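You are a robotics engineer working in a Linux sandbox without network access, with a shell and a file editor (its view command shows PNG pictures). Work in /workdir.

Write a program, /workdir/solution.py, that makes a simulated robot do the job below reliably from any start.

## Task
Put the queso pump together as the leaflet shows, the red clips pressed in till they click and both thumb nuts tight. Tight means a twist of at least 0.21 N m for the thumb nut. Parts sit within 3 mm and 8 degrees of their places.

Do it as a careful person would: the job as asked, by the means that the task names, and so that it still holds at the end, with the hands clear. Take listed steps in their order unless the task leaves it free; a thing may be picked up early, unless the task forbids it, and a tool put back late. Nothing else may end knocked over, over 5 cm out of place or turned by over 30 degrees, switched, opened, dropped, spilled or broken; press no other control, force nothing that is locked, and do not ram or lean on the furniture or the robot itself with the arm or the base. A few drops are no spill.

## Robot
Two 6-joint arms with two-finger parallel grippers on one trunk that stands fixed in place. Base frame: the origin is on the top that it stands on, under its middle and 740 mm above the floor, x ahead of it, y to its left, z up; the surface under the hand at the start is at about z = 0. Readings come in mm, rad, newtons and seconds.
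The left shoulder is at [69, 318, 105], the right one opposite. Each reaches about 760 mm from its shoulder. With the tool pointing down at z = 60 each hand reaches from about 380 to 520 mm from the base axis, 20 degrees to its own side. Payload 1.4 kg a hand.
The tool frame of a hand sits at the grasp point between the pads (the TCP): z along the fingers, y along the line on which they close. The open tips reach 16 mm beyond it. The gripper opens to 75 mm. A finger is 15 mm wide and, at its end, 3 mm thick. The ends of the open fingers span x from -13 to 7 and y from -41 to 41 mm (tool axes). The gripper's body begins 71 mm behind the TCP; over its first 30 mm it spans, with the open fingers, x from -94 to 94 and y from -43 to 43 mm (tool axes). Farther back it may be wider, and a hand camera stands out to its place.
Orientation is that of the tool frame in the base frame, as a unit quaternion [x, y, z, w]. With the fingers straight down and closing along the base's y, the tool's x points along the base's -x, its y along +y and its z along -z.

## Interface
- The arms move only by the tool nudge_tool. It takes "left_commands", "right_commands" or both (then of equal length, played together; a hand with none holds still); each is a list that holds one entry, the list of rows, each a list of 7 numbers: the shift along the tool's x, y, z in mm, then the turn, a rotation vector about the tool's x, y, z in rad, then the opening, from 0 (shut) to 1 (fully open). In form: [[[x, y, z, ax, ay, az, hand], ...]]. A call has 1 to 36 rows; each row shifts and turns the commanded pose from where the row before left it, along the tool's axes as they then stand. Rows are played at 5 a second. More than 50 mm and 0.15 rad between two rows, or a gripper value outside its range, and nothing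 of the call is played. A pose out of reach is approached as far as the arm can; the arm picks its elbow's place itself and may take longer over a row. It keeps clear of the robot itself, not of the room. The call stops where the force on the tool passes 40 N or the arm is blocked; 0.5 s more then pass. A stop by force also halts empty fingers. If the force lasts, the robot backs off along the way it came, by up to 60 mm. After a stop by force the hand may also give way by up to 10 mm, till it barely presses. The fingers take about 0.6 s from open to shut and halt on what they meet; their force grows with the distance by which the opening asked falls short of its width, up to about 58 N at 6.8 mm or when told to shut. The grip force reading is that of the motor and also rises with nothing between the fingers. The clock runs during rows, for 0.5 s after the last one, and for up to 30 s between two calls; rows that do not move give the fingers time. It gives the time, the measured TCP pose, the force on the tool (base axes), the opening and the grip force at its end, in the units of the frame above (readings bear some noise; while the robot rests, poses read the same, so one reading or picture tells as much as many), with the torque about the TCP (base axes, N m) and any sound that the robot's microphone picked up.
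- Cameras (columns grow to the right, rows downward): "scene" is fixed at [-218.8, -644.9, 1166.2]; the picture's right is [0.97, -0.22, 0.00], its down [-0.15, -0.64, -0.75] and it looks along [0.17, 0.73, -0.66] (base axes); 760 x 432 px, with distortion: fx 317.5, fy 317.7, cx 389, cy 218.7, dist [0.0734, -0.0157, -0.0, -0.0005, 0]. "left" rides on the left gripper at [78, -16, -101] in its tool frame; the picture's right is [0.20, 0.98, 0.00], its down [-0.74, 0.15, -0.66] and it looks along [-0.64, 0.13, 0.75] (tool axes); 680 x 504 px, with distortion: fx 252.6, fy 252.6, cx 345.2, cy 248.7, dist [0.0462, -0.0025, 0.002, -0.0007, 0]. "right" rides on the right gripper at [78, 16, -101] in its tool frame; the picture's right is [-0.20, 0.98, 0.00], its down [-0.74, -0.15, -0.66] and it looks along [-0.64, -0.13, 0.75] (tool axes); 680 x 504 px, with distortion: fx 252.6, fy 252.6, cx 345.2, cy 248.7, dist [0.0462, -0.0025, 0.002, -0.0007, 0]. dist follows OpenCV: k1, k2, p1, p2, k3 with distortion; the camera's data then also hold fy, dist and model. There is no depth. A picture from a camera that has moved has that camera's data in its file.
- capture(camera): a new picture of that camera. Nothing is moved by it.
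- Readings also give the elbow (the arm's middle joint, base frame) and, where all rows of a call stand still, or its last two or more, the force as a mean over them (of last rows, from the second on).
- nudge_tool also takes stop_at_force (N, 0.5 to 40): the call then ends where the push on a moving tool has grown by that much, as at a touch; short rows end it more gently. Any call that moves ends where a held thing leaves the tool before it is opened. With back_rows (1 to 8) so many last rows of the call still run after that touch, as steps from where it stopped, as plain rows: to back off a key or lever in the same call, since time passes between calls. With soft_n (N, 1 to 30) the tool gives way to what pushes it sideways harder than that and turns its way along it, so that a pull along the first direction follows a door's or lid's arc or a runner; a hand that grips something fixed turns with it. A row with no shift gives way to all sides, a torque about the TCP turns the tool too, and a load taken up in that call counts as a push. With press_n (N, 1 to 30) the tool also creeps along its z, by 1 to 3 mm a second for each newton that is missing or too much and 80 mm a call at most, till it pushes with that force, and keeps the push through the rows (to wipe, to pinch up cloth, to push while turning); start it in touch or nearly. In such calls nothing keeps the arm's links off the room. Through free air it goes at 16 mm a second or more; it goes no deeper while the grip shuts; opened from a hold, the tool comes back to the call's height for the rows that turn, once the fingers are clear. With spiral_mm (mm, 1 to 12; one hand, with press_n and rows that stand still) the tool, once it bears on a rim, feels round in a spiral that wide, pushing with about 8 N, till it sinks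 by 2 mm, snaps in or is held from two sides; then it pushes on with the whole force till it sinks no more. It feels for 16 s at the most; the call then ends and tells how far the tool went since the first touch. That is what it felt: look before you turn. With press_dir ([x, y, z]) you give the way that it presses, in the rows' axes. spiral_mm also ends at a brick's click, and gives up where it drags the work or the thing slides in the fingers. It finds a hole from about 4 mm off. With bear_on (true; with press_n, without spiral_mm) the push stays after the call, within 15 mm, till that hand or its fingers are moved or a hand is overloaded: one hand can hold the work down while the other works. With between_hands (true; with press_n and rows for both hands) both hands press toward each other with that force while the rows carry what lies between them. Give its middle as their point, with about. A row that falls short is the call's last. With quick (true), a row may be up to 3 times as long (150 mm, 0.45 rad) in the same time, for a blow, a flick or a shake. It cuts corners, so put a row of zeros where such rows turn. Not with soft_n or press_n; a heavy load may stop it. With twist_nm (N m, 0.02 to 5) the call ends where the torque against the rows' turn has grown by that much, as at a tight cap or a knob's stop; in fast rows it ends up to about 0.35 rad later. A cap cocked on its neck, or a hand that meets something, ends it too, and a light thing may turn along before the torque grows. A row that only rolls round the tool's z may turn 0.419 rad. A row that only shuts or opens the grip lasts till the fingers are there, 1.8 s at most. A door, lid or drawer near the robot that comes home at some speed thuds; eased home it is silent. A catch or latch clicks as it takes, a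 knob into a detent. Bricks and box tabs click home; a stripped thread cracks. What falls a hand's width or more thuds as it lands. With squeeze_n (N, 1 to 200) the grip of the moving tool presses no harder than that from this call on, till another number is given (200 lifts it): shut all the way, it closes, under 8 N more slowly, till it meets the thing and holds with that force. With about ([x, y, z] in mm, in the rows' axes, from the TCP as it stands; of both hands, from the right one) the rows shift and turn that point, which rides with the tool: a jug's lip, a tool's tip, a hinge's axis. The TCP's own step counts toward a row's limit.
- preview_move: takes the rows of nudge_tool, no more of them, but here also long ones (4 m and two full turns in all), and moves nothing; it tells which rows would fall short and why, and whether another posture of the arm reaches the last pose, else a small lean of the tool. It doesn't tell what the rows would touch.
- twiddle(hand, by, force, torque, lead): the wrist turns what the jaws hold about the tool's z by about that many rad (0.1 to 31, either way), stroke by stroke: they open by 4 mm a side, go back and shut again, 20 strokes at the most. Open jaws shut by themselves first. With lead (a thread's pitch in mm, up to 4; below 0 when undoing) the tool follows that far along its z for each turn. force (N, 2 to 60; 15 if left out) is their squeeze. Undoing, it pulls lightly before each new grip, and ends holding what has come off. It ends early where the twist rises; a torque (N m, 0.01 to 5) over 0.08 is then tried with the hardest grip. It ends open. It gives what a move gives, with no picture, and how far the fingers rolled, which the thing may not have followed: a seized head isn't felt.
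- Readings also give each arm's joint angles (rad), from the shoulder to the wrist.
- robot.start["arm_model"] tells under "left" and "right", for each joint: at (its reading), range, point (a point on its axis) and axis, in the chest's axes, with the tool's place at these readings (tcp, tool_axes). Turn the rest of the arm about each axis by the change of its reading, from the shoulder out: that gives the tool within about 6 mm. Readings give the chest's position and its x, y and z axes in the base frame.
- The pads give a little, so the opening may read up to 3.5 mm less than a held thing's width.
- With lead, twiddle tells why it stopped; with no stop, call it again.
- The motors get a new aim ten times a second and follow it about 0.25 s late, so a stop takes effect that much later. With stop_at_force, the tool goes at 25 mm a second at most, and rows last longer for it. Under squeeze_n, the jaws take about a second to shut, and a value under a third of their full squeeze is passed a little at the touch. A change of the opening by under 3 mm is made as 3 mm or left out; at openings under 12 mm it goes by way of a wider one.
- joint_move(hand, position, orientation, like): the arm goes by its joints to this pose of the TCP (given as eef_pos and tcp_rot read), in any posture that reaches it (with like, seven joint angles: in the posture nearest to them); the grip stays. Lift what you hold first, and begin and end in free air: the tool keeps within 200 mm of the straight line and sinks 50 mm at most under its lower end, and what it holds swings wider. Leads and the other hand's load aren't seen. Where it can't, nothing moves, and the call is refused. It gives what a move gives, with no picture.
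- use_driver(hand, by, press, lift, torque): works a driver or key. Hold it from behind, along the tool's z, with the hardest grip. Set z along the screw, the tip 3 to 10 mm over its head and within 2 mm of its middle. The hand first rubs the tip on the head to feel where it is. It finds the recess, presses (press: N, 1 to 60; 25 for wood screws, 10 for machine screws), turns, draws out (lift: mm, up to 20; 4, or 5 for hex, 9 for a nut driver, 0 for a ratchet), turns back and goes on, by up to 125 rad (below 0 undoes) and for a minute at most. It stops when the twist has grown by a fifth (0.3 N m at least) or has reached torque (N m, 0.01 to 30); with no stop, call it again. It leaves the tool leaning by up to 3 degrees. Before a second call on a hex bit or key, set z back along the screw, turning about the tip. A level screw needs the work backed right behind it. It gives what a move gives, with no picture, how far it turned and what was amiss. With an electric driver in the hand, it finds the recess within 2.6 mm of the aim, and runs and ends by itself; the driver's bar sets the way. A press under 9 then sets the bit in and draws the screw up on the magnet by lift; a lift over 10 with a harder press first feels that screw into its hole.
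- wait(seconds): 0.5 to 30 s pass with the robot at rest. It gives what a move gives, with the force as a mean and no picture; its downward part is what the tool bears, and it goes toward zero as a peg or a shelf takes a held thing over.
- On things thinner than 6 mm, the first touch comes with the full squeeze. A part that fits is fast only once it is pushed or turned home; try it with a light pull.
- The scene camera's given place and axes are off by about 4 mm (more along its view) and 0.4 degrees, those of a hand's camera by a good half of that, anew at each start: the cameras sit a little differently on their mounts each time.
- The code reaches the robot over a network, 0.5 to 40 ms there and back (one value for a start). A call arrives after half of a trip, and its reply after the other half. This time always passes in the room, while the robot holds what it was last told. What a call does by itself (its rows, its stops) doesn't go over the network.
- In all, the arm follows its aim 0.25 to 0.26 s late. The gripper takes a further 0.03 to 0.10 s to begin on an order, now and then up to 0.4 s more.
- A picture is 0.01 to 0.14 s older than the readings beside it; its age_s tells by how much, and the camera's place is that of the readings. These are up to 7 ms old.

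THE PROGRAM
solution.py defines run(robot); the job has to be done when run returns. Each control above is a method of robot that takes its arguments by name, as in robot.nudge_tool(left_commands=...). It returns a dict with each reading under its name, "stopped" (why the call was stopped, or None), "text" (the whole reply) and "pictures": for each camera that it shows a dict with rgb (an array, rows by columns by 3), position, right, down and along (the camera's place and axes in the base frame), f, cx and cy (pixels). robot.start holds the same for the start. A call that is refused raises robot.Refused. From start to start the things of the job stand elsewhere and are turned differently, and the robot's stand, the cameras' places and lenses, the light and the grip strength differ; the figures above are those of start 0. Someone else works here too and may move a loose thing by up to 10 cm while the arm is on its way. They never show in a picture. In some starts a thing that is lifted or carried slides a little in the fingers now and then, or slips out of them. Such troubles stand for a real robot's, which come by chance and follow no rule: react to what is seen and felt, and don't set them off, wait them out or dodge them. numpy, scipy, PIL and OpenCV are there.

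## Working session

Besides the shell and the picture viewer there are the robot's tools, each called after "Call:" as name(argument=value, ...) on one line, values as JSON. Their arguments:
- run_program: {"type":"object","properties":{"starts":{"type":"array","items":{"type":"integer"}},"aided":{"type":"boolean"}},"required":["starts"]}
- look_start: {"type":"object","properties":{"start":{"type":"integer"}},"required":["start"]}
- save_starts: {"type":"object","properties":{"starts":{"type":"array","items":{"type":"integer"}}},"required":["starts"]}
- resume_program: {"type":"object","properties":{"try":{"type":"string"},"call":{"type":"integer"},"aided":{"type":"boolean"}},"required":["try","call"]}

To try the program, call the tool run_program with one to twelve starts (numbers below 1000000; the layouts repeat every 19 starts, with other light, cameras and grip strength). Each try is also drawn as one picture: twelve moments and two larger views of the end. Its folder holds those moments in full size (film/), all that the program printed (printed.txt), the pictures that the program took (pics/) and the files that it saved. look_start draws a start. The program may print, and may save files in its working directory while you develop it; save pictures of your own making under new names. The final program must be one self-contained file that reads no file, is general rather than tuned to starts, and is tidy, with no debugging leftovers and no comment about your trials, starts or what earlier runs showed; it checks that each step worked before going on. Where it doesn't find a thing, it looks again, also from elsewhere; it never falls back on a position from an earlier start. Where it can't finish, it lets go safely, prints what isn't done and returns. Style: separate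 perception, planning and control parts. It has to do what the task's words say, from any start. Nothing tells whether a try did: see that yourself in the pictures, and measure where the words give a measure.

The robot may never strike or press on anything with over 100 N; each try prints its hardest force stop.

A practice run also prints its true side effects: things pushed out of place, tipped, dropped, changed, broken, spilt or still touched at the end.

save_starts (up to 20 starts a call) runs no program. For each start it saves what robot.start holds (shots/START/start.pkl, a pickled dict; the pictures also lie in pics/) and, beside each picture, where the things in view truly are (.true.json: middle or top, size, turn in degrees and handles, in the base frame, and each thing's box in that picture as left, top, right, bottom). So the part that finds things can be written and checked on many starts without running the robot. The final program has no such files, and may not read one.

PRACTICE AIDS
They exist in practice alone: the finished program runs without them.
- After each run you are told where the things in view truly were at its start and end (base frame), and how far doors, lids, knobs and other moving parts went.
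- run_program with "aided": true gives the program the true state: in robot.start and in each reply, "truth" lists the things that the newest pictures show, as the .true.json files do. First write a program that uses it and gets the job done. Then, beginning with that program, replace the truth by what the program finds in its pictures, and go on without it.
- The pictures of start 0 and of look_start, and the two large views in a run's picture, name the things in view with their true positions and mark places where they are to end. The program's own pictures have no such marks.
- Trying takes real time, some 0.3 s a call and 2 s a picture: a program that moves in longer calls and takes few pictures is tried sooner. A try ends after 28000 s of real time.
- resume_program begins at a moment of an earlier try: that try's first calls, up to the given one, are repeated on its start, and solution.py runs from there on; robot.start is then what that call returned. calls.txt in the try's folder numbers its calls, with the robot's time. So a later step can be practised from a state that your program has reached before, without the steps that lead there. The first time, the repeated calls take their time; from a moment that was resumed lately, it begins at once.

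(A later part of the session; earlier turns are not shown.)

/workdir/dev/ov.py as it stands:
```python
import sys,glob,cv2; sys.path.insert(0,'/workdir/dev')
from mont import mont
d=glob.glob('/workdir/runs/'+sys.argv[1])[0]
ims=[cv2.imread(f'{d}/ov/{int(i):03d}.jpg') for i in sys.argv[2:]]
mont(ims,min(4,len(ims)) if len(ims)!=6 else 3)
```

```bash
cd /workdir; grep -n "DONE tube" runs/015_start8/log.txt; awk '/DONE tube/{f=1} f' runs/015_start8/log.txt | grep -v "joints" | cut -c1-170 | head -110
```

```text
202:[284 500s] DONE tube
[284 500s] DONE tube
[285 500s] choose clip left cost 8.6 seat 0 w 32/44 at [184. 386.  31.] lean 40
[287 510s]  follow_part clip True 0.91/334 0.83/336 [182.5 367.   14.4] tilt 92 ov66
[288 510s] choose clip left cost 13.4 seat 0 w 32/39 at [183. 371.  31.] lean 8
[291 515s]  follow_part clip True 0.84/780 0.81/779 [182.4 368.4  16.4] tilt 90 ov67
[292 515s] choose clip left cost 8.6 seat 0 w 32/44 at [182. 387.  31.] lean 40
[295 520s]  follow_part clip True 0.85/1117 0.85/1114 [182.4 368.3  15.4] tilt 90 ov68
[296 520s] choose clip left cost 11.9 seat 0 w 32/44 at [182. 384.  32.] lean 30
[298 526s]  land miss [ 1.1 -1.5  0.8]
[300 528s]  first_held 0.82/344 [-0.9  0.3 -0.6] [-0.5 -1.   0.5]deg w 31.2 ov69
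[302 529s]  follow_held 0.82/344 0.84/316 [ 0.1 -0.  -0.3] [-0.1  0.1  0.1]deg w 31.2 ov70
[302 529s] places 61 left cost 5.8 seat None w 32/46 at [214. 529.  44.] lean 59
[304 537s]  follow_held 0.88/346 0.90/349 [ 0.4 -0.3 -0.4] [ 0.2 -0.1 -0.4]deg w 31.2 ov71
[307 542s] choose clip left cost 0.8 seat 0 w 12/26 at [230. 526.  50.] lean 10
[309 548s]  follow_part clip True 0.88/287 0.86/288 [228.  532.1  27.7] tilt 0 ov72
[309 548s] choose clip left cost 0.5 seat 0 w 12/26 at [228. 529.  49.] lean 10
[311 552s]  land miss [0.1 1.9 0.7]
[313 553s]  first_held 0.90/215 [ 1.2  0.1 -0.8] [-1.  -0.6 -0.5]deg w 11.2 ov73
[315 555s]  follow_held 0.89/215 0.89/215 [-0. -0.  0.] [-0.1 -0.1  0.1]deg w 11.2 ov74
[315 555s] places 9 left cost 0.3 seat 0 w 12/26 at [271. 382. 107.] lean 9
[319 561s]   run () tip miss [-0.2  1.7  0.5] [ 0.1  0.2 -0.1]deg F [ 1.7 -0.3 -0.7]
[320 561s]  follow_held 0.90/215 0.90/214 [-0.1  0.   0. ] [ 0.2 -0.1 -0. ]deg w 11.2 ov75
[320 561s]   housing 0.87/1702 [-0.  -0.   0.2] [ 0.1 -0.3 -0. ]deg
[322 565s]   run () tip miss [-0.4 -0.6 -0.2] [0.2 0.2 0. ]deg F [1.5 0.4 1.2]
[323 565s]  follow_held 0.85/218 0.85/219 [ 0.2 -0.1 -0.1] [0.2 0.2 0.1]deg w 11.2 ov76
[323 565s]   housing 0.89/1674 [ 0.1 -0.6  0.3] [ 0.1 -0.2 -0.1]deg
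[325 569s]   run () tip miss [0.7 0.3 0.9] [-0.  0.  0.]deg F [ 1.6 -1.1  0.9]
[326 569s]  follow_held 0.88/218 0.88/220 [ 0.1  0.  -0.2] [-0.   0.1 -0.1]deg w 11.2 ov77
[326 569s]   housing 0.88/1674 [ 0.2 -0.7  0.4] [-0.  -0.1 -0. ]deg
[328 573s]   run () tip miss [-1.1  0.4 -0.4] [-0.2 -0.3 -0. ]deg F [1.4 0.1 1. ]
[329 573s]  follow_held 0.88/218 0.87/218 [-0.  -0.1 -0. ] [ 0.1 -0.   0.2]deg w 11.2 ov78
[329 573s]   housing 0.89/1666 [0.  0.2 0.7] [ 0.1 -0.4  0. ]deg
[331 577s]   run () tip miss [ 0.4 -0.7  0.5] [ 0.2 -0.   0.1]deg F [0.5 0.2 0.9]
[332 577s]  follow_held 0.85/219 0.87/219 [ 0.1  0.  -0.1] [ 0.1  0.  -0.1]deg w 11.2 ov79
[332 577s]   housing 0.89/1678 [ 0.2 -0.7  0.5] [ 0.  -0.2 -0.1]deg
[334 582s]   run (11.5,) tip miss [ -0.2   0.8 -11.6] [-0.   0.1 -0.1]deg F [1.7 0.4 0.3]
[335 584s]   run (21.5,) tip miss [ -0.5   1.7 -19.8] [-0.  -0.  -0.1]deg F [ 0.9 -0.2  3.6]
[339 589s]   reply None {'heard': 'snap'}
[340 591s]   press True
[346 599s]   housing 0.84/1366 [-0.  -0.  -0.2] [ 0.1 -0.2 -0. ]deg
[346 599s]   housing 0.92/1198 [0.  0.  1.5] [ 0.  -0.4  0. ]deg
[346 599s]  at seat clip 0.80/543 [-0.6  0.3  0.8] [-0.1 -0.  -0.8]deg ['ov80', 'ov81']
[346 599s] DONE clip
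[346 599s] choose clip left cost 9.3 seat 0 w 12/26 at [236. 140.  38.] lean 10
[349 610s]  follow_part clip True 0.77/312 0.76/312 [235.6 126.   27.9] tilt 90 ov82
[349 610s] choose clip left cost 9.0 seat 0 w 12/26 at [236. 139.  38.] lean 10
[351 615s]  land miss [-0.8  1.4 -0.1]
[353 616s]  first_held 0.86/90 [-0.7 -0.  -0.4] [-0.2  0.2  0.3]deg w 11.7 ov83
[355 618s]  follow_held 0.87/90 0.87/87 [-0. -0.  0.] [-0.1  0.  -0. ]deg w 11.7 ov84
[355 618s] places 75 left cost 8.8 seat None w 12/26 at [286. 539.  38.] lean 10
[357 627s]  follow_held 0.82/84 0.92/78 [0.  0.3 0. ] [-0.8 -1.4 -1.7]deg w 11.4 ov85
[360 632s] choose clip left cost 6.1 seat 0 w 12/26 at [281. 539.  34.] lean 50
[362 636s]  follow_part clip True 0.81/333 0.64/333 [300.6 538.6  30.2] tilt 90 ov86
[362 636s] choose clip left cost 5.8 seat 0 w 12/26 at [281. 539.  36.] lean 50
[364 641s]  land miss [0.8 0.7 0.3]
[366 643s]  first_held 0.82/101 [ 1.5 -0.4 -2.8] [-0.6 -0.1 -0.6]deg w 11.4 ov87
[368 644s]  follow_held 0.81/101 0.80/100 [ 0.   0.1 -0. ] [-0.2 -0.  -0.1]deg w 11.4 ov88
[368 644s] places 75 left cost 4.3 seat None w 12/26 at [222.  64.  45.] lean 40
[371 654s]  follow_held 0.79/101 0.78/103 [ 0.1 -0.1 -0.1] [0.2 0.  0.1]deg w 11.4 ov89
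[375 659s] choose clip left cost 0.9 seat 0 w 12/26 at [221.  60.  50.] lean 0
[377 666s]  follow_part clip True 0.84/264 0.83/265 [220.   58.5  28.2] tilt 0 ov90
[378 666s] choose clip left cost 0.6 seat 0 w 12/26 at [221.  59.  50.] lean 0
[380 670s]  land miss [-0.4  0.9  1.2]
[382 672s]  first_held 0.79/173 [-0.8 -0.2  0.6] [-0.4 -1.2 -0.3]deg w 11.4 ov91
[384 673s]  follow_held 0.84/172 0.83/165 [-0.1 -0.1  0.2] [ 0.2 -0.1  0. ]deg w 11.4 ov92
[384 673s] places 6 left cost 0.4 seat 1 w 12/26 at [271. 303. 109.] lean 1
[389 686s]   run () tip miss [0.1 1.2 0.1] [ 0.2  0.3 -0.2]deg F [-0.1  1.4  1.2]
[390 686s]  follow_held 0.71/175 0.83/169 [-0.2 -0.1  2.4] [ 0.3 -1.7  0. ]deg w 11.2 ov93
[390 686s]   housing 0.88/1681 [-0.5  0.   0.1] [-0.  -0.1  0. ]deg
[392 690s]   run () tip miss [ 0.  -0.  -0.4] [ 0.1  0.1 -0.3]deg F [0.4 0.7 0.1]
[393 690s]  follow_held 0.84/169 0.81/172 [-0.   0.1  0. ] [-0.1  0.  -0. ]deg w 11.2 ov94
[393 690s]   housing 0.88/1658 [-0.3  0.1  0.3] [ 0.2 -0.1 -0.1]deg
[395 695s]   run (11.5,) tip miss [ 1.2 -0.1 -5. ] [-0.2 -0.8  0.2]deg F [-1.6  1.2  6.6]
[396 700s]   wiggle (3,) [271.4 302.1 126.4] F [-1.1  1.8  4.7]
[397 704s]   wiggle (5,) [269.8 299.8 125.5] F [-0.7  3.9  7. ]
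[398 708s]   wiggle (7,) [270.2 303.2 124.1] F [-2.4  2.4  2.3]
[398 708s] !! clip: it sticks 13 mm above its seat
[401 711s]  follow_held 0.81/169 0.81/168 [-0.2 -0.  -0.1] [ 0.  -0.4 -0.1]deg w 11.2 ov95
[401 711s] places 6 left cost 0.5 seat 1 w 12/26 at [272. 305. 111.] lean 3
[405 722s]   run () tip miss [0.1 1.5 0.3] [ 0.1  0.1 -0.2]deg F [0.4 1.  0.6]
[406 722s]  follow_held 0.66/168 0.82/171 [ 0.5 -0.7  0.8] [ 1.1 -0.9  1. ]deg w 11.2 ov96
[406 722s]   housing 0.89/2128 [-0.7 -0.5 -0.1] [-0.2 -0.3 -0. ]deg
[408 727s]   run () tip miss [-0.5 -1.3  0.1] [-0.1  0.3  0.1]deg F [ 0.5 -0.9  0.2]
[409 727s]  follow_held 0.83/167 0.87/168 [-0.4  0.1  0.1] [-0.3 -0.6  0. ]deg w 11.2 ov97
[409 727s]   housing 0.89/2136 [ 0.   0.  -0.2] [-0.2 -0.2  0. ]deg
[411 731s]   run () tip miss [0.7 1.1 0.4] [ 0.3 -0.2 -0.2]deg F [0.3 0.  0.6]
[412 731s]  follow_held 0.83/166 0.78/181 [-0.1  0.1  0.2] [-0.2 -0.1 -0. ]deg w 11.2 ov98
[412 731s]   housing 0.89/1996 [ 0.1 -0.  -0.2] [-0.2 -0.1 -0.1]deg
[414 736s]   run () tip miss [-0.2 -0.2 -0.3] [-0.1  0.1  0.2]deg F [ 0.3 -0.3  0.5]
[415 736s]  follow_held 0.84/166 0.85/166 [-0.1  0.1  0.1] [-0.1 -0.1 -0. ]deg w 11.2 ov99
[415 736s]   housing 0.90/2073 [ 0.2 -0.2 -0.4] [-0.2 -0.1 -0.1]deg
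[417 741s]   run (11.5,) tip miss [ 1.2 -0.1 -4.2] [-0.2 -0.9 -0.1]deg F [ 0.2 -1.6  8.9]
[418 745s]   wiggle (3,) [271.9 304.3 127.8] F [-1.9  1.   4.3]
[419 750s]   wiggle (5,) [272.3 304.7 127.6] F [-1.2 -1.2  5.5]
[420 754s]   wiggle (7,) [273.5 304.5 127.8] F [-1.4  0.2  5.6]
[420 754s] !! clip: it sticks 16 mm above its seat
[423 757s]  follow_held 0.76/165 0.83/161 [-0.7  0.4  0.5] [-0.6 -1.1 -0.6]deg w 11.2 ov100
[423 757s] places 6 left cost 0.5 seat 1 w 12/26 at [271. 304. 113.] lean 6
[427 762s]   run () tip miss [0.4 0.9 0.5] [ 0.1  0.4 -0.3]deg F [ 0.3 -0.8  0.8]
[428 762s]  follow_held 0.84/164 0.87/164 [ 0.1 -0.1 -0. ] [0.2 0.2 0.2]deg w 11.2 ov101
[428 762s]   housing 0.90/2147 [ 0.6 -0.3 -0.4] [-0.2 -0.3 -0.1]deg
[430 766s]   run () tip miss [ 0.1  0.3 -0.2] [ 0.2 -0.3  0. ]deg F [0.3 0.1 0.7]
[431 766s]  follow_held 0.83/164 0.86/187 [-0. -0. -0.] [ 0.1 -0.   0.1]deg w 11.2 ov102
[431 766s]   housing 0.88/2136 [ 0.4 -0.5 -0.2] [-0.2 -0.3 -0.1]deg
[433 772s]   run (11.5,) tip miss [ 1.2  0.3 -4.7] [-0.2 -0.5  0.2]deg F [ 2.1 -1.7  8.5]
[434 776s]   wiggle (3,) [271.8 304.  127.8] F [-0.3  1.2  4.9]
[435 780s]   wiggle (5,) [273.8 303.7 127.8] F [-0.7  0.6  2.3]
[436 785s]   wiggle (7,) [273.9 303.5 127.8] F [-1.2  0.2  3.8]
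[436 785s] !! clip: it sticks 15 mm above its seat
[438 787s] places 75 left cost 3.6 seat None w 12/26 at [221.  59.  55.] lean 6
```

```bash
cd /workdir; python3 dev/ov.py 015_start8 80 81 92 94 99 102
```

```text
(no output)
```

View /workdir/v.png

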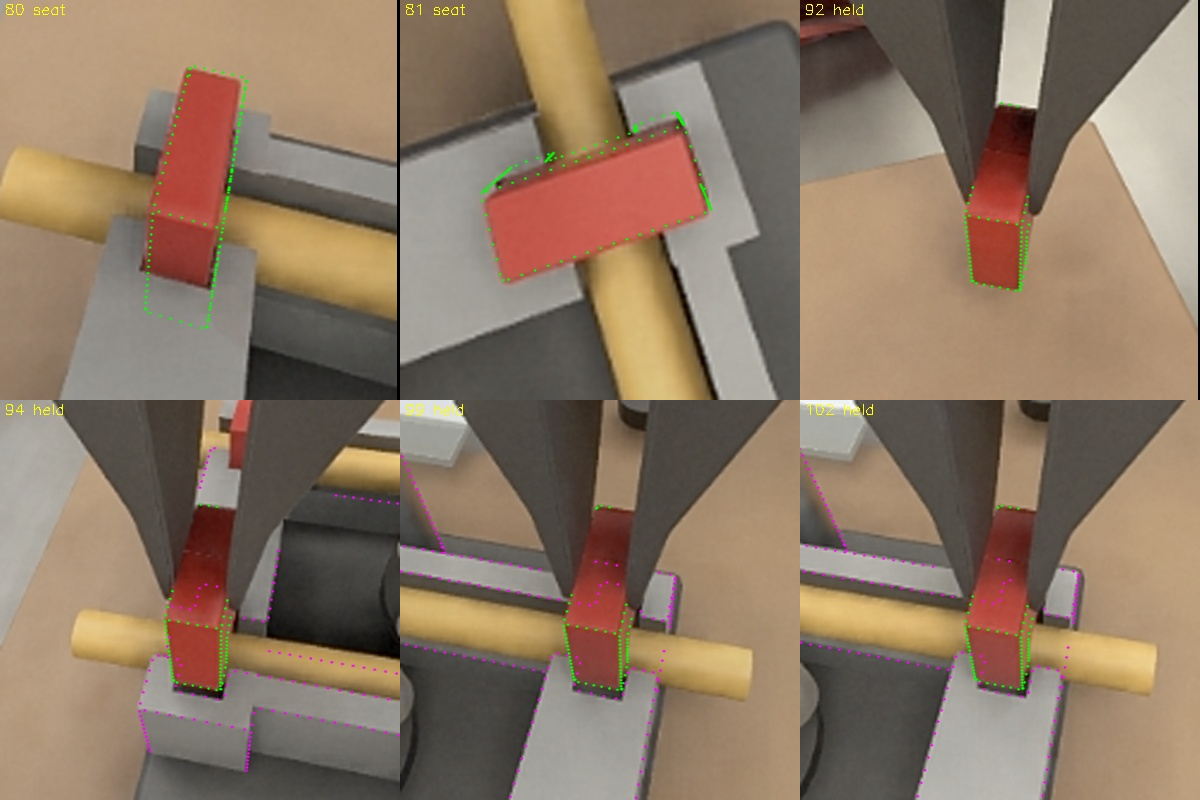

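```bash
cd /workdir; python3 dev/ov.py 015_start8 72 74 76 82 84 86 88 90; grep -i "clip" runs/015_start8/*.txt | grep -v log.txt | head; ls runs/015_start8 | head -50
```

```text
runs/015_start8/printed.txt:sim 1102s real 2288s cpu 92s calls 604; [38] bush: it is not where it was | [398] clip: it sticks 13 mm above its seat | [420] clip: it sticks 16 mm above its seat | [436] clip: it sticks 15 mm above its seat | [479] clip: it sticks 12 mm above its seat | [504] clip: it sticks 17 mm above its seat | [526] clip: it sticks 12 mm above its seat | [563] clip: it sticks 11 mm above its seat | [579] clip: it sticks 15 mm above its seat | [595] clip: it sticks 15 mm above its seat | [603] the clip could not be put in | [604] not done: clip, cover, nut
calls.txt
ck_0036_survey.pkl
ck_0051_picked_bush.pkl
ck_0068_bush.pkl
ck_0068_seat_bush.pkl
ck_0080_picked_rotor.pkl
ck_0097_rotor.pkl
ck_0097_seat_rotor.pkl
ck_0104_picked_roller.pkl
ck_0128_roller.pkl
ck_0128_seat_roller.pkl
ck_0135_picked_roller.pkl
ck_0153_roller.pkl
ck_0153_seat_roller.pkl
ck_0163_picked_roller.pkl
ck_0181_roller.pkl
ck_0181_seat_roller.pkl
ck_0195_picked_roller.pkl
ck_0217_roller.pkl
ck_0217_seat_roller.pkl
ck_0228_picked_retainer.pkl
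ck_0251_retainer.pkl
ck_0251_seat_retainer.pkl
ck_0260_picked_tube.pkl
ck_0284_seat_tube.pkl
ck_0284_tube.pkl
ck_0301_picked_clip.pkl
ck_0314_picked_clip.pkl
ck_0346_clip.pkl
ck_0346_seat_clip.pkl
ck_0354_picked_clip.pkl
ck_0367_picked_clip.pkl
ck_0383_picked_clip.pkl
ck_0457_picked_clip.pkl
ck_0544_picked_clip.pkl
film
film.png
log.txt
ov
pics
printed.txt
solution.py
```

View /workdir/v.png

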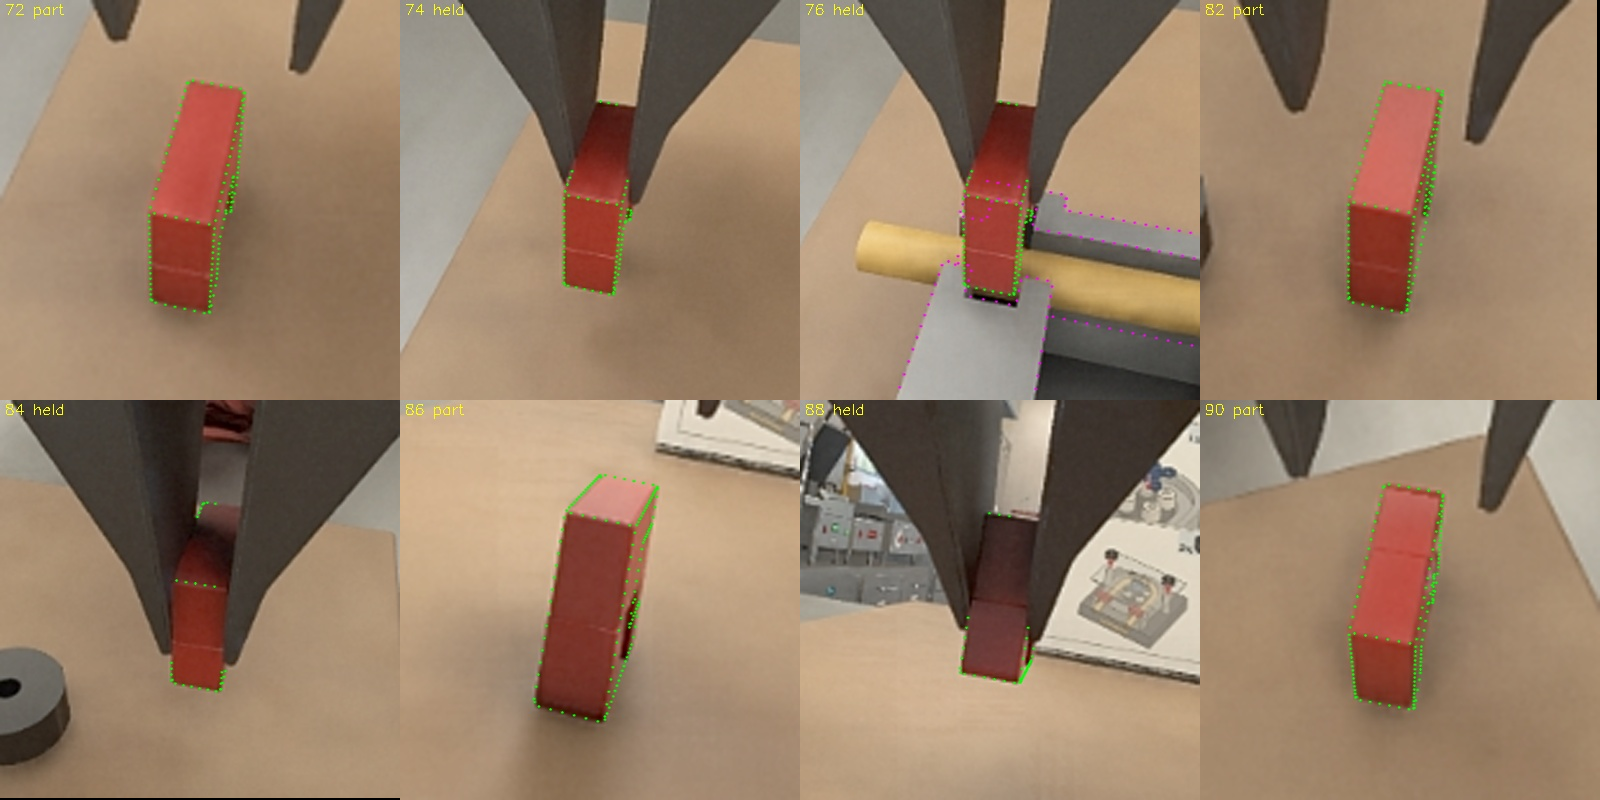

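```bash
cd /workdir; grep -v "joints" runs/015_start12/log.txt | cut -c1-200 | awk '/no free path/{c++} c<3' | tail -40; ls runs/015_start12/*.pkl | tail -3; head -3 runs/015_start12/log.txt | cut -c1-700
```

```text
[216 398s]   housing 0.90/2497 [-0.   0.2  0.5] [-0.1 -0.2 -0. ]deg
[218 402s]   run () tip miss [-0.6 -0.6 -1.8] [-0.3  0.2  0.3]deg F [3.2 0.9 1. ]
[219 402s]  follow_held 0.85/147 0.86/148 [ 0.   0.  -0.1] [ 0. -0.  0.]deg w 17.8 ov38
[219 402s]   housing 0.89/2487 [-0.  -0.1  0.8] [-0.1 -0.1  0.1]deg
[221 406s]   run () tip miss [-0.3  0.5  0.8] [ 0.2  0.1 -0.1]deg F [ 2.4  0.1 -0.1]
[222 406s]  follow_held 0.84/147 0.84/148 [-0.  -0.   0.1] [ 0. -0.  0.]deg w 17.8 ov39
[222 406s]   housing 0.89/2511 [-0.2  0.1  0.5] [-0.1 -0.1 -0. ]deg
[224 410s]   run () tip miss [ 0.7  0.2 -1. ] [ 0.2 -0.3  0. ]deg F [2.9 0.9 0.7]
[225 410s]  follow_held 0.85/147 0.84/147 [-0.  -0.   0.1] [0. 0. 0.]deg w 17.8 ov40
[225 410s]   housing 0.89/2492 [0.  0.3 0.6] [-0.  -0.1  0.1]deg
[227 415s]   run (11.5,) tip miss [ 0.2  0.2 -7.9] [ 0.1 -0.3 -0.2]deg F [ 4.4 -0.5  2.3]
[228 417s]   run (34.5,) tip miss [  0.7   0.4 -29.8] [ 0.3 -0.7 -0.1]deg F [-1.  -1.2 -0.2]
[229 422s]   wiggle (3,) [350.2 -72.6  89.2] F [ 0.5  1.1 -0.6]
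[236 432s]   housing 0.84/2360 [-0.2  0.  -0.2] [0.1 0.  0.1]deg
[236 432s]   housing 0.83/2161 [-0.1 -0.5 -0.1] [-0.   0.1 -0. ]deg
[236 432s]  at seat roller 0.91/346 [ 1.   1.7 -1.4] [-0.7 -0.5  0.1]deg ['ov41', 'ov42']
[236 432s] DONE roller
[237 432s] choose roller right cost 9.5 seat 0 w 19/31 at [ 231. -400.   17.] lean 40
[239 438s]  follow_part roller True 0.76/236 0.45/236 [ 228.9 -412.7    6.6] tilt 93 ov43
[240 438s] choose roller right cost 12.6 seat 0 w 19/31 at [ 229. -413.   18.] lean 3
[243 443s]  follow_part roller True 0.59/418 0.31/420 [ 228.2 -414.3    5.9] tilt 93 ov44
[244 443s] choose roller right cost 12.3 seat 0 w 19/31 at [ 229. -411.   17.] lean 3
[250 454s]  land miss [-0.7  0.1  0.2]
[252 456s]  first_held 0.27/151 [ 0.2 -0.  -0. ] [0.  0.1 0. ]deg w 18.1 ov45
[254 458s]  follow_held 0.50/151 0.48/123 [ 3.7 -0.6 -0.8] [ 0.   4.8 -0.1]deg w 18.1 ov46
[254 458s] places 75 right cost 11.6 seat None w 19/33 at [ 215. -247.   32.] lean 5
[257 462s]  follow_held 0.75/171 0.70/168 [-0.1 -0.   0.1] [ 0.  -0.1  0.1]deg w 18.1 ov47
[261 467s] choose roller right cost 9.0 seat 0 w 19/33 at [ 210. -240.   31.] lean 40
[264 479s]  follow_part roller True 0.97/155 0.94/156 [ 213.6 -244.3   20.6] tilt 90 ov48
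[265 479s] choose roller right cost 9.2 seat 0 w 19/31 at [ 209. -237.   30.] lean 40
[267 484s]  land miss [1.5 0.1 0.8]
[269 485s]  first_held 0.82/125 [-1.6 -0.5  1.1] [-0.9  1.5  1.1]deg w 18.1 ov49
[271 487s]  follow_held 0.80/127 0.91/120 [-1.6 -0.3  2.5] [ 1.1  0.3 -1.4]deg w 18.1 ov50
[271 487s] places 58 right cost 7.9 seat None w 19/33 at [202. 106.  30.] lean 52
[272 487s] !! roller: no free path for the right arm
[274 491s]  follow_held 0.92/121 0.92/121 [-0.  0.  0.] [ 0.  0. -0.]deg w 18.1 ov51
[274 491s] places 61 right cost 7.9 seat None w 19/33 at [201. 106.  30.] lean 52
[275 491s] !! roller: no free path for the right arm
[277 496s]  follow_held 0.93/121 0.93/121 [-0.  -0.   0.1] [-0.  0.  0.]deg w 18.1 ov52
[277 496s] places 61 right cost 7.9 seat None w 19/33 at [201. 106.  30.] lean 52
runs/015_start12/ck_0236_seat_roller.pkl
runs/015_start12/ck_0253_picked_roller.pkl
runs/015_start12/ck_0270_picked_roller.pkl
[64 115s] housing [333.9 -56.4  12.3] -0.6 parts [('tube', [428.0, 188.0, 19.0]), ('cover', [407.0, -272.0, 36.0]), ('retainer', [289.0, 105.0, 21.0]), ('rotor', [452.0, 23.0, 28.0]), ('bush', [159.0, 150.0, 17.0]), ('clip', [117.0, -63.0, 4.0]), ('clip', [463.0, -79.0, 17.0]), ('nut', [310.0, -323.0, 21.0]), ('nut', [154.0, 64.0, 14.0]), ('roller', [281.0, 204.0, 21.0]), ('roller', [393.0, 61.0, 21.0]), ('roller', [217.0, -427.0, 9.0]), ('roller', [230.0, -410.0, 9.0])]
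[65 115s] choose bush left cost 3.1 seat 0 w 35/49 at [157. 150.  32.] lean 11
[71 148s]  follow_part bush True 0.76/457 0.86/1214 [157.4 151.   14.7] tilt 30 ov1
```

```bash
cd /workdir; for s in 1 3 5 8 9 11 12 13 14 15 17 18; do echo "== $s"; grep '!!' runs/015_start$s/log.txt | cut -c1-150 | awk '{k=$0; sub(/^\[[^]]*\]/,"",k); if(k!=p) print; p=k}' | head -14; done
```

```text
== 1
[117 231s] !! rotor: it lies 7.9 mm and 1 degrees from its seat
[142 276s] !! rotor: it lies 8.7 mm and 1 degrees from its seat
[168 315s] !! rotor: it does not show in its seat
[222 441s] !! the rotor is nowhere in view
[223 454s] !! not done: rotor, roller, retainer, tube, clip, cover, nut
== 3
[92 184s] !! rotor: it does not show in its seat
[144 331s] !! the rotor is nowhere in view
[145 346s] !! not done: rotor, roller, retainer, tube, clip, cover, nut
== 5
[132 259s] !! roller: the fingers stop 8 mm from their place
[141 275s] !! roller: the fingers stop 5 mm from their place
[337 611s] !! tube: it lies 8.8 mm and 1 degrees from its seat
[347 626s] !! tube: the fingers shut to 0 mm instead of 14
[393 700s] !! tube: it lies 6.6 mm and 1 degrees from its seat
[562 1030s] !! clip: it does not click
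[580 1063s] !! clip: it sticks 13 mm above its seat
[754 1444s] !! nut: the right arm was stopped: stopped in row 14 (right hand): the held thing left the tool; the commanded pose is now the measured on
[942 1821s] !! done: the pump is together and both nuts are tight
== 8
[38 96s] !! bush: it is not where it was
[398 708s] !! clip: it sticks 13 mm above its seat
[420 754s] !! clip: it sticks 16 mm above its seat
[436 785s] !! clip: it sticks 15 mm above its seat
[479 858s] !! clip: it sticks 12 mm above its seat
[504 903s] !! clip: it sticks 17 mm above its seat
[526 948s] !! clip: it sticks 12 mm above its seat
[563 1024s] !! clip: it sticks 11 mm above its seat
[579 1054s] !! clip: it sticks 15 mm above its seat
[603 1098s] !! the clip could not be put in
[604 1102s] !! not done: clip, cover, nut
== 9
[92 173s] !! rotor: it does not show in its seat
[143 301s] !! the rotor is nowhere in view
[144 314s] !! not done: rotor, roller, retainer, tube, clip, cover, nut
== 11
[97 180s] !! rotor: it lies 10.3 mm and 1 degrees from its seat
[123 217s] !! rotor: it lies 4.8 mm and 2 degrees from its seat
[267 458s] !! roller: it sticks 8 mm above its seat
[596 1079s] !! nut: the left arm was stopped: stopped in row 12 (left hand): the held thing left the tool; the commanded pose is now the measured one
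[606 1098s] !! nut: the left arm was stopped: stopped in row 19 (left hand): the held thing left the tool; the commanded pose is now the measured one
[615 1118s] !! nut: the left arm was stopped: stopped in row 24 (left hand): the held thing left the tool; the commanded pose is now the measured one
[726 1393s] !! nut: the left arm was stopped: stopped in row 17 (left hand): the held thing left the tool; the commanded pose is now the measured one
[749 1437s] !! done: the pump is together and both nuts are tight
== 12
[272 487s] !! roller: no free path for the right arm
[299 543s] !! the roller could not be put in
[300 543s] !! no free path for the right arm
[300 543s] !! not done: roller, retainer, tube, clip, cover, nut
== 13
[211 381s] !! roller: no grasp reaches it
[211 381s] !! the roller could not be put in
[212 392s] !! not done: roller, retainer, tube, clip, cover, nut
== 14
[48 108s] !! bush: the left arm was stopped: stopped in row 6 (left hand): the held thing left the tool; the commanded pose is now the measured one
[114 218s] !! rotor: it lies 10.5 mm and 0 degrees from its seat
[116 221s] !! rotor: it is not where it was
[168 378s] !! the rotor is nowhere in view
[169 394s] !! not done: rotor, roller, retainer, tube, clip, cover, nut
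== 15
[45 104s] !! bush: the fingers stop 5 mm from their place
[169 317s] !! roller: it sticks 23 mm above its seat
[194 362s] !! roller: it sticks 24 mm above its seat
[344 618s] !! retainer: it is not where it was
[440 774s] !! tube: it lies 7.2 mm and 5 degrees from its seat
[447 785s] !! tube: it is not where it was
[499 890s] !! the tube is nowhere in view
[500 894s] !! not done: tube, clip, cover, nut
== 17
[98 185s] !! rotor: it does not show in its seat
[151 317s] !! the rotor is nowhere in view
[152 329s] !! not done: rotor, roller, retainer, tube, clip, cover, nut
== 18
[197 359s] !! roller: it sticks 19 mm above its seat
[322 572s] !! tube: it lies 8.1 mm and 1 degrees from its seat
[325 576s] !! tube: it is not where it was
[379 688s] !! the tube is nowhere in view
[381 693s] !! not done: tube, clip, cover, nut
```

```bash
cd /workdir; head -c 1500 all_truth.txt; echo; cat dev/data.py | head -60; cat dev/t_plan.py; cat dev/t_parts.py; ls shots/0 shots/0/pics; ls runs/008_start10
```

```text
--- start 0
   pump housing [325.0, 350.0, 70.0] [172.0, 166.0, 116.0] yaw -90.0 tilt 0 [12.0, 128.0] []
   bronze bush [160.0, 583.0, 13.0] [36.0, 34.0, 9.0] yaw 63.0 tilt 33 [-3.0, 30.0] []
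   black rotor [311.0, 500.0, 29.0] [58.0, 58.0, 34.0] yaw -90.0 tilt 0 [12.0, 46.0] []
   white roller [249.0, 519.0, 22.0] [19.0, 18.0, 20.0] yaw -78.0 tilt 0 [12.0, 32.0] []
   white roller [147.0, 673.0, 9.0] [19.0, 18.0, 20.0] yaw 85.0 tilt 90 [0.0, 18.0] []
   white roller [145.0, 81.0, 10.0] [19.0, 18.0, 20.0] yaw 92.0 tilt 0 [0.0, 20.0] []
   white roller [388.0, 24.0, 22.0] [19.0, 18.0, 20.0] yaw 173.0 tilt 0 [12.0, 32.0] []
   blue retainer [256.0, 679.0, 22.0] [45.0, 45.0, 20.0] yaw -156.0 tilt 0 [12.0, 32.0] []
   pump tube [421.0, 572.0, 19.0] [93.0, 164.0, 14.0] yaw 0.0 tilt 0 [12.0, 26.0] []
   clear cover [411.0, 135.0, 35.0] [172.0, 120.0, 47.0] yaw -90.0 tilt 0 [12.0, 59.0] []
   red tube clip [157.0, 248.0, 14.0] [32.0, 12.0, 33.0] yaw -166.0 tilt 90 [0.0, 27.0] []
   red tube clip [252.0, 111.0, 18.0] [32.0, 12.0, 33.0] yaw 140.0 tilt 90 [12.0, 24.0] []
   thumb nut [180.0, 432.0, 21.0] [30.0, 30.0, 18.0] yaw 88.0 tilt 0 [12.0, 30.0] []
   thumb nut [280.0, -23.0, 9.0] [30.0, 30.0, 18.0] yaw -56.0 tilt 180 [0.0, 18.0] []
   loose red shirt [272.0, -147.0, 44.0] None yaw None tilt None None ['corners', 'top_z', 'own_corners', 'lies_open', 'neck']
   brown prep board [436.0, 350.0, 6.0] [660.0, 540.0, 12.0] yaw -90.0 tilt 0 [0.0, 12.0] []
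--- start 1
   pump housing [32
import sys; sys.path.insert(0,'/workdir/dev')
import pump as P; from pump import *; import pickle,glob,time,rec
from mont import mont,up,gam,flip
np.set_printoptions(precision=2,suppress=True,linewidth=190)
RUNS={int(d.split('start')[1]):d for d in glob.glob('/workdir/runs/00[78]_start*')}
def load(n):
    raw=pickle.load(open(RUNS[n]+'/pics.pkl','rb')); st=pickle.load(open(f'/workdir/shots/{n}/start.pkl','rb'))
    class R: start=st
    arms={s:Arm(R,s).model for s in ('left','right')}; pics=[]
    for d in raw:
        p=Picture.__new__(Picture); p.__dict__.update(d); p.arm=arms[d['arm']]; p.place_camera(); pics.append(p)
    return arms,pics,st
def truth(n):
    out=[]
    for name,kw,r in rec.load(RUNS[n]+'/rec.pkl'):
        t=r.get('truth') or []; t=t if isinstance(t,list) else t['things']
        for a in t:
            if 'centre' in a and not any(a['name']==b['name'] and norm(np.subtract(a['centre'],b['centre']))<4 for b in out): out.append(a)
    return out
def draw(pic,items,crop=None,size=None,g=.7):
    im=gam(np.ascontiguousarray(pic.rgb[:,:,::-1]),g); U=[pic.edges_of(b,T)[1] for b,T in items]; A=np.vstack(U+[np.zeros((0,2))])
    lo=np.zeros(2,int); f=1
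    if crop is not None and len(A):
        c=(A.min(0)+A.max(0))/2; h=(A.max(0)-A.min(0)).max()/2+crop; lo=np.maximum(c-h,0).astype(int); hi=(c+h).astype(int); im=im[lo[1]:hi[1],lo[0]:hi[0]]
    if size: f=size/max(im.shape[:2]); im=up(im,f)
    for a,b in (A-lo+.5)*f-.5: cv2.circle(im,(int(a*16),int(b*16)),11,(0,255,0),-1,cv2.LINE_AA,4)
    return flip(im)
NAMES={'bronze bush':'bush','black rotor':'rotor','white roller':'roller','blue retainer':'retainer','pump tube':'tube','clear cover':'cover','red tube clip':'clip','thumb nut':'nut'}
def calibrated(n):
    arms,pics,st=load(n); H,B,L,E=pickle.load(open(f'/tmp/cal{n}.pkl','rb'))
    for s in arms: arms[s].errors=E[s]
    for p in pics: p.place_camera()
    tr=truth(n); h=[t for t in tr if 'housing' in t['name']][0]; b=[t for t in tr if 'board' in t['name']][0]
    Ht=shift((*h['centre'][:2],12))@turn(Z,(h['yaw']+90)*DEG)@shift(12*X); Bt=shift((*b['centre'][:2],0))@turn(Z,(b['yaw']+90)*DEG)
    M=turn(Z,yaw_of(B)-yaw_of(Bt)); M=shift(place_of(H)*(1,1,0)-apply(M,place_of(Ht)*(1,1,0)))@M
    parts=[dict(t,name=NAMES[t['name']],at=apply(M,t['centre'])) for t in tr if t['name'] in NAMES]
    return arms,pics,H,B,L,parts
from data import *
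PARK={'left':np.array([.7,-.55,.55,1.1,0,0]),'right':np.array([-.7,-.55,.55,1.1,0,0])}
KINDS={k.name:k for k in STEPS}
for n in [int(a) for a in sys.argv[1:]] or sorted(RUNS):
    arms,pics,H,B,L,parts=calibrated(n); site=Site(B,H,True); found=pickle.load(open(f'/tmp/parts{n}.pkl','rb')); t0=time.time()
    site.heaps=found[-1][1]; site.parts=[Part(KINDS[k],p) for k,p in found[:-1]]; sides={p.arm.side for p in pics}; line=f'{n}'
    for kind in STEPS:
        line+=' |'+kind.name[:3]
        while site.loose(kind):
            part=site.loose(kind)[0]; line+=' '
            for hop in range(5):
                navs={s:Navigator(arms[s],Terrain(site,[(arms[o],PARK[o]) for o in arms if o!=s],part)) for s in sorted(sides)}
                pl=Planner(site,navs,kind); r=pl.pick(part.pose)
                if not np.isfinite(r.cost): line+=f'NOPICK{part.middle.round()}'; part.seat=site.open_seats(kind)[0]; part.pose=site.seat(kind,part.seat); break
                d=pl.place(r.side,r.grasp); lean=lambda T:180-tilt_of(T)/DEG
                line+=(f'{r.cost:.0f}' if hop==0 else '>')+(r.side[0].upper() if len(sides)>1 else ':')+f'{lean(r.tool):.0f}/{lean(d.tool):.0f}'+('!' if r.opening-r.grasp.width<10 else '')
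                part.pose,part.seat=d.pose,d.seat
                if d.seat is not None: break
            else: line+='LOOP'; part.seat=site.open_seats(kind)[0]
    print(line,f'{time.time()-t0:.0f}s',flush=True)
from data import *
import io
ims=[]
for n in [int(a) for a in sys.argv[1:]] or sorted(RUNS):
    arms,pics,H,B,L,parts=calibrated(n); site=Site(B,H); t0=time.time(); site.heaps=find_cloth(pics,site)
    area=Mosaic(pics,site,(place_of(B)[:2]-(400,450),place_of(B)[:2]+(160,450))); line=f'{n} cloth{len(site.heaps)} {time.time()-t0:.0f}s'
    fits=[]; loc=P.locate
    def spy(kind,spot,pictures,site):
        f=loc(kind,spot,pictures,site); fits.append(f); return f
    P.locate=spy
    for kind in (TUBE,COVER,RETAINER,ROTOR,BUSH,CLIP,NUT,ROLLER):
        t1=time.time(); fits.clear(); search_parts(kind,len(kind.seats),area,site); line+=f' |{kind.name[:3]}'
        for f in fits:
            if f is None: line+=' x'; continue
            if not any(q.pose is f.pose for q in site.parts): line+=f' ({f.support:.2f})'; continue
            m=apply(f.pose,kind.body.middle); t=min([t for t in parts if t['name']==kind.name],key=lambda t:norm(t['at']-m)); d=norm(t['at']-m); dt=tilt_of(f.pose)/DEG-t['tilt']
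            if kind.reversible: dt=min(abs(dt),abs(180-tilt_of(f.pose)/DEG-t['tilt']))
            dy=((yaw_of(f.pose)-yaw_of(B))/DEG-t['yaw']-90+180)%360-180 if kind.large else 0
            bad=d>8 or abs(dt)>5 or abs(dy)>5; line+=f' {f.support:.2f}'+(f'[d{d:.0f} t{dt:.0f} y{dy:.0f}]' if bad else '')
            if d>8 or abs(dt)>5: ims+=[draw(p,[(kind.body,f.pose)],8,150) for p in best_views(m,kind.body.radius,pics,site.screens(m,[q for q in site.parts if q.pose is f.pose][0]),2)]
        if len(site.loose(kind))<len(kind.seats): line+=' MISSING'
    P.locate=loc; print(line,f'{time.time()-t0:.0f}s',flush=True); pickle.dump([(p.kind.name,p.pose) for p in site.parts]+[('heaps',site.heaps)],open(f'/tmp/parts{n}.pkl','wb'))
if ims: mont(ims[:40],10,f'/tmp/v{sys.argv[1]}.png')
shots/0:
pics
start.pkl

shots/0/pics:
000_left.json
000_left.png
000_left.true.json
000_right.json
000_right.png
000_right.true.json
000_scene.json
000_scene.png
000_scene.true.json
calls.txt
film
film.png
pics
pics.pkl
printed.txt
rec.pkl
solution.py
truth.pkl
```

```bash
cd /workdir; ls /tmp/*.pkl | tr '\n' ' '; python3 - <<'E'
import re
s=None
for l in open('all_truth.txt'):
    if l.startswith('---'): s=l.split()[-1]; print('\n',s,end=': '); continue
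    m=re.match(r'\s+(.*?) \[(.*?)\] .* yaw (\S+) tilt (\S+)',l)
    if not m: continue
    n=m[1].split()[-1]; c=[round(float(x)) for x in m[2].split(',')]
    if n in('housing','shirt') or (m[4]!='None' and (int(m[4])%90 or c[0]<200 or abs(c[1])>600)): print(f'{n[:3]}{c}t{m[4]}'.replace(' ',''),end=' ')
E
```

```text
/tmp/cal0.pkl /tmp/cal1.pkl /tmp/cal10.pkl /tmp/cal12.pkl /tmp/cal16.pkl /tmp/cal17.pkl /tmp/cal2.pkl /tmp/cal3.pkl /tmp/cal4.pkl /tmp/cal5.pkl /tmp/cal6.pkl /tmp/cal7.pkl /tmp/cal8.pkl /tmp/cal9.pkl /tmp/parts0.pkl /tmp/parts1.pkl /tmp/parts10.pkl /tmp/parts12.pkl /tmp/parts16.pkl /tmp/parts17.pkl /tmp/parts2.pkl /tmp/parts3.pkl /tmp/parts4.pkl /tmp/parts5.pkl /tmp/parts6.pkl /tmp/parts7.pkl /tmp/parts8.pkl /tmp/parts9.pkl 
 0: hou[325,350,70]t0 bus[160,583,13]t33 rol[147,673,9]t90 rol[145,81,10]t0 ret[256,679,22]t0 cli[157,248,14]t90 nut[180,432,21]t0 shi[272,-147,44]tNone 
 1: hou[325,-50,70]t0 bus[186,276,17]t0 rol[191,164,22]t0 rol[180,-360,22]t0 cli[79,-53,6]t90 cli[285,-387,15]t99 nut[183,-19,21]t0 shi[272,-547,44]tNone 
 2: hou[300,279,70]t0 bus[195,684,14]t36 rol[281,617,22]t0 rol[184,582,22]t0 ret[398,687,20]t23 cli[174,180,18]t90 nut[140,228,9]t0 
 3: hou[309,355,70]t0 bus[165,571,17]t0 rot[256,661,29]t0 rol[191,-5,9]t90 tub[415,627,19]t0 cli[173,386,18]t90 cli[160,144,18]t90 shi[272,-147,44]tNone 
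 4: hou[325,350,70]t0 rol[262,697,9]t90 rol[144,479,9]t90 tub[464,668,19]t0 cli[159,159,15]t117 nut[155,388,14]t50 nut[358,10,14]t50 shi[272,-147,44]tNone 
 5: hou[325,-50,70]t0 rol[180,-362,22]t0 cli[243,-390,14]t113 nut[155,-40,14]t46 shi[272,-547,44]tNone 
 6: hou[303,352,70]t0 bus[176,614,17]t0 rol[175,527,22]t0 rol[285,646,22]t0 rol[194,66,22]t0 rol[193,140,22]t0 ret[207,684,21]t25 cli[129,423,6]t90 
 7: hou[325,-50,70]t0 rol[145,250,9]t90 rol[188,-369,22]t0 cli[180,-90,18]t90 nut[133,-99,9]t0 shi[272,-547,44]tNone 
 8: hou[325,350,70]t0 rot[157,682,26]t20 rol[154,62,10]t0 ret[287,661,22]t0 cli[169,372,18]t90 shi[272,-147,44]tNone 
 9: hou[325,350,70]t0 rol[246,661,22]t0 nut[182,396,21]t0 shi[272,-147,44]tNone 
 10: hou[316,356,70]t0 rot[183,670,29]t0 rol[160,51,10]t0 cli[142,295,13]t77 shi[272,-147,44]tNone 
 11: hou[325,350,70]t0 rol[260,673,22]t0 rol[217,678,22]t0 rol[148,60,10]t0 ret[161,570,21]t28 nut[128,239,9]t0 
 12: hou[325,-50,70]t0 bus[158,155,13]t30 cli[120,-58,6]t90 nut[156,69,14]t49 shi[272,-547,44]tNone 
 13: hou[325,350,70]t0 bus[279,666,17]t0 rol[183,539,22]t0 rol[129,101,10]t0 ret[181,486,22]t0 tub[423,603,19]t0 shi[272,-147,44]tNone 
 14: hou[325,350,70]t0 rol[201,700,9]t90 rol[250,650,22]t0 rol[152,119,10]t0 ret[306,638,22]t0 tub[467,623,19]t0 cli[197,344,18]t90 nut[179,424,21]t0 shi[272,-147,44]tNone 
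 15: hou[319,348,70]t0 bus[290,673,17]t0 rol[137,505,9]t90 rol[350,640,22]t0 rol[180,145,22]t0 ret[155,641,19]t22 cli[183,250,18]t90 nut[164,441,21]t0 shi[272,-147,44]tNone 
 16: hou[212,69,68]t2 rot[186,359,29]t0 nut[149,-63,15]t90 nut[344,-291,14]t49 shi[272,-447,44]tNone 
 17: hou[223,336,68]t1 ret[181,567,22]t0 tub[330,641,19]t0 shi[272,-147,44]tNone shi[346,-278,-289]t0 
 18: hou[325,350,70]t0 rol[173,10,10]t0 ret[295,619,22]t0 tub[156,662,15]t6 cli[337,11,15]t73 nut[171,219,21]t0 shi[272,-147,44]tNone 
```

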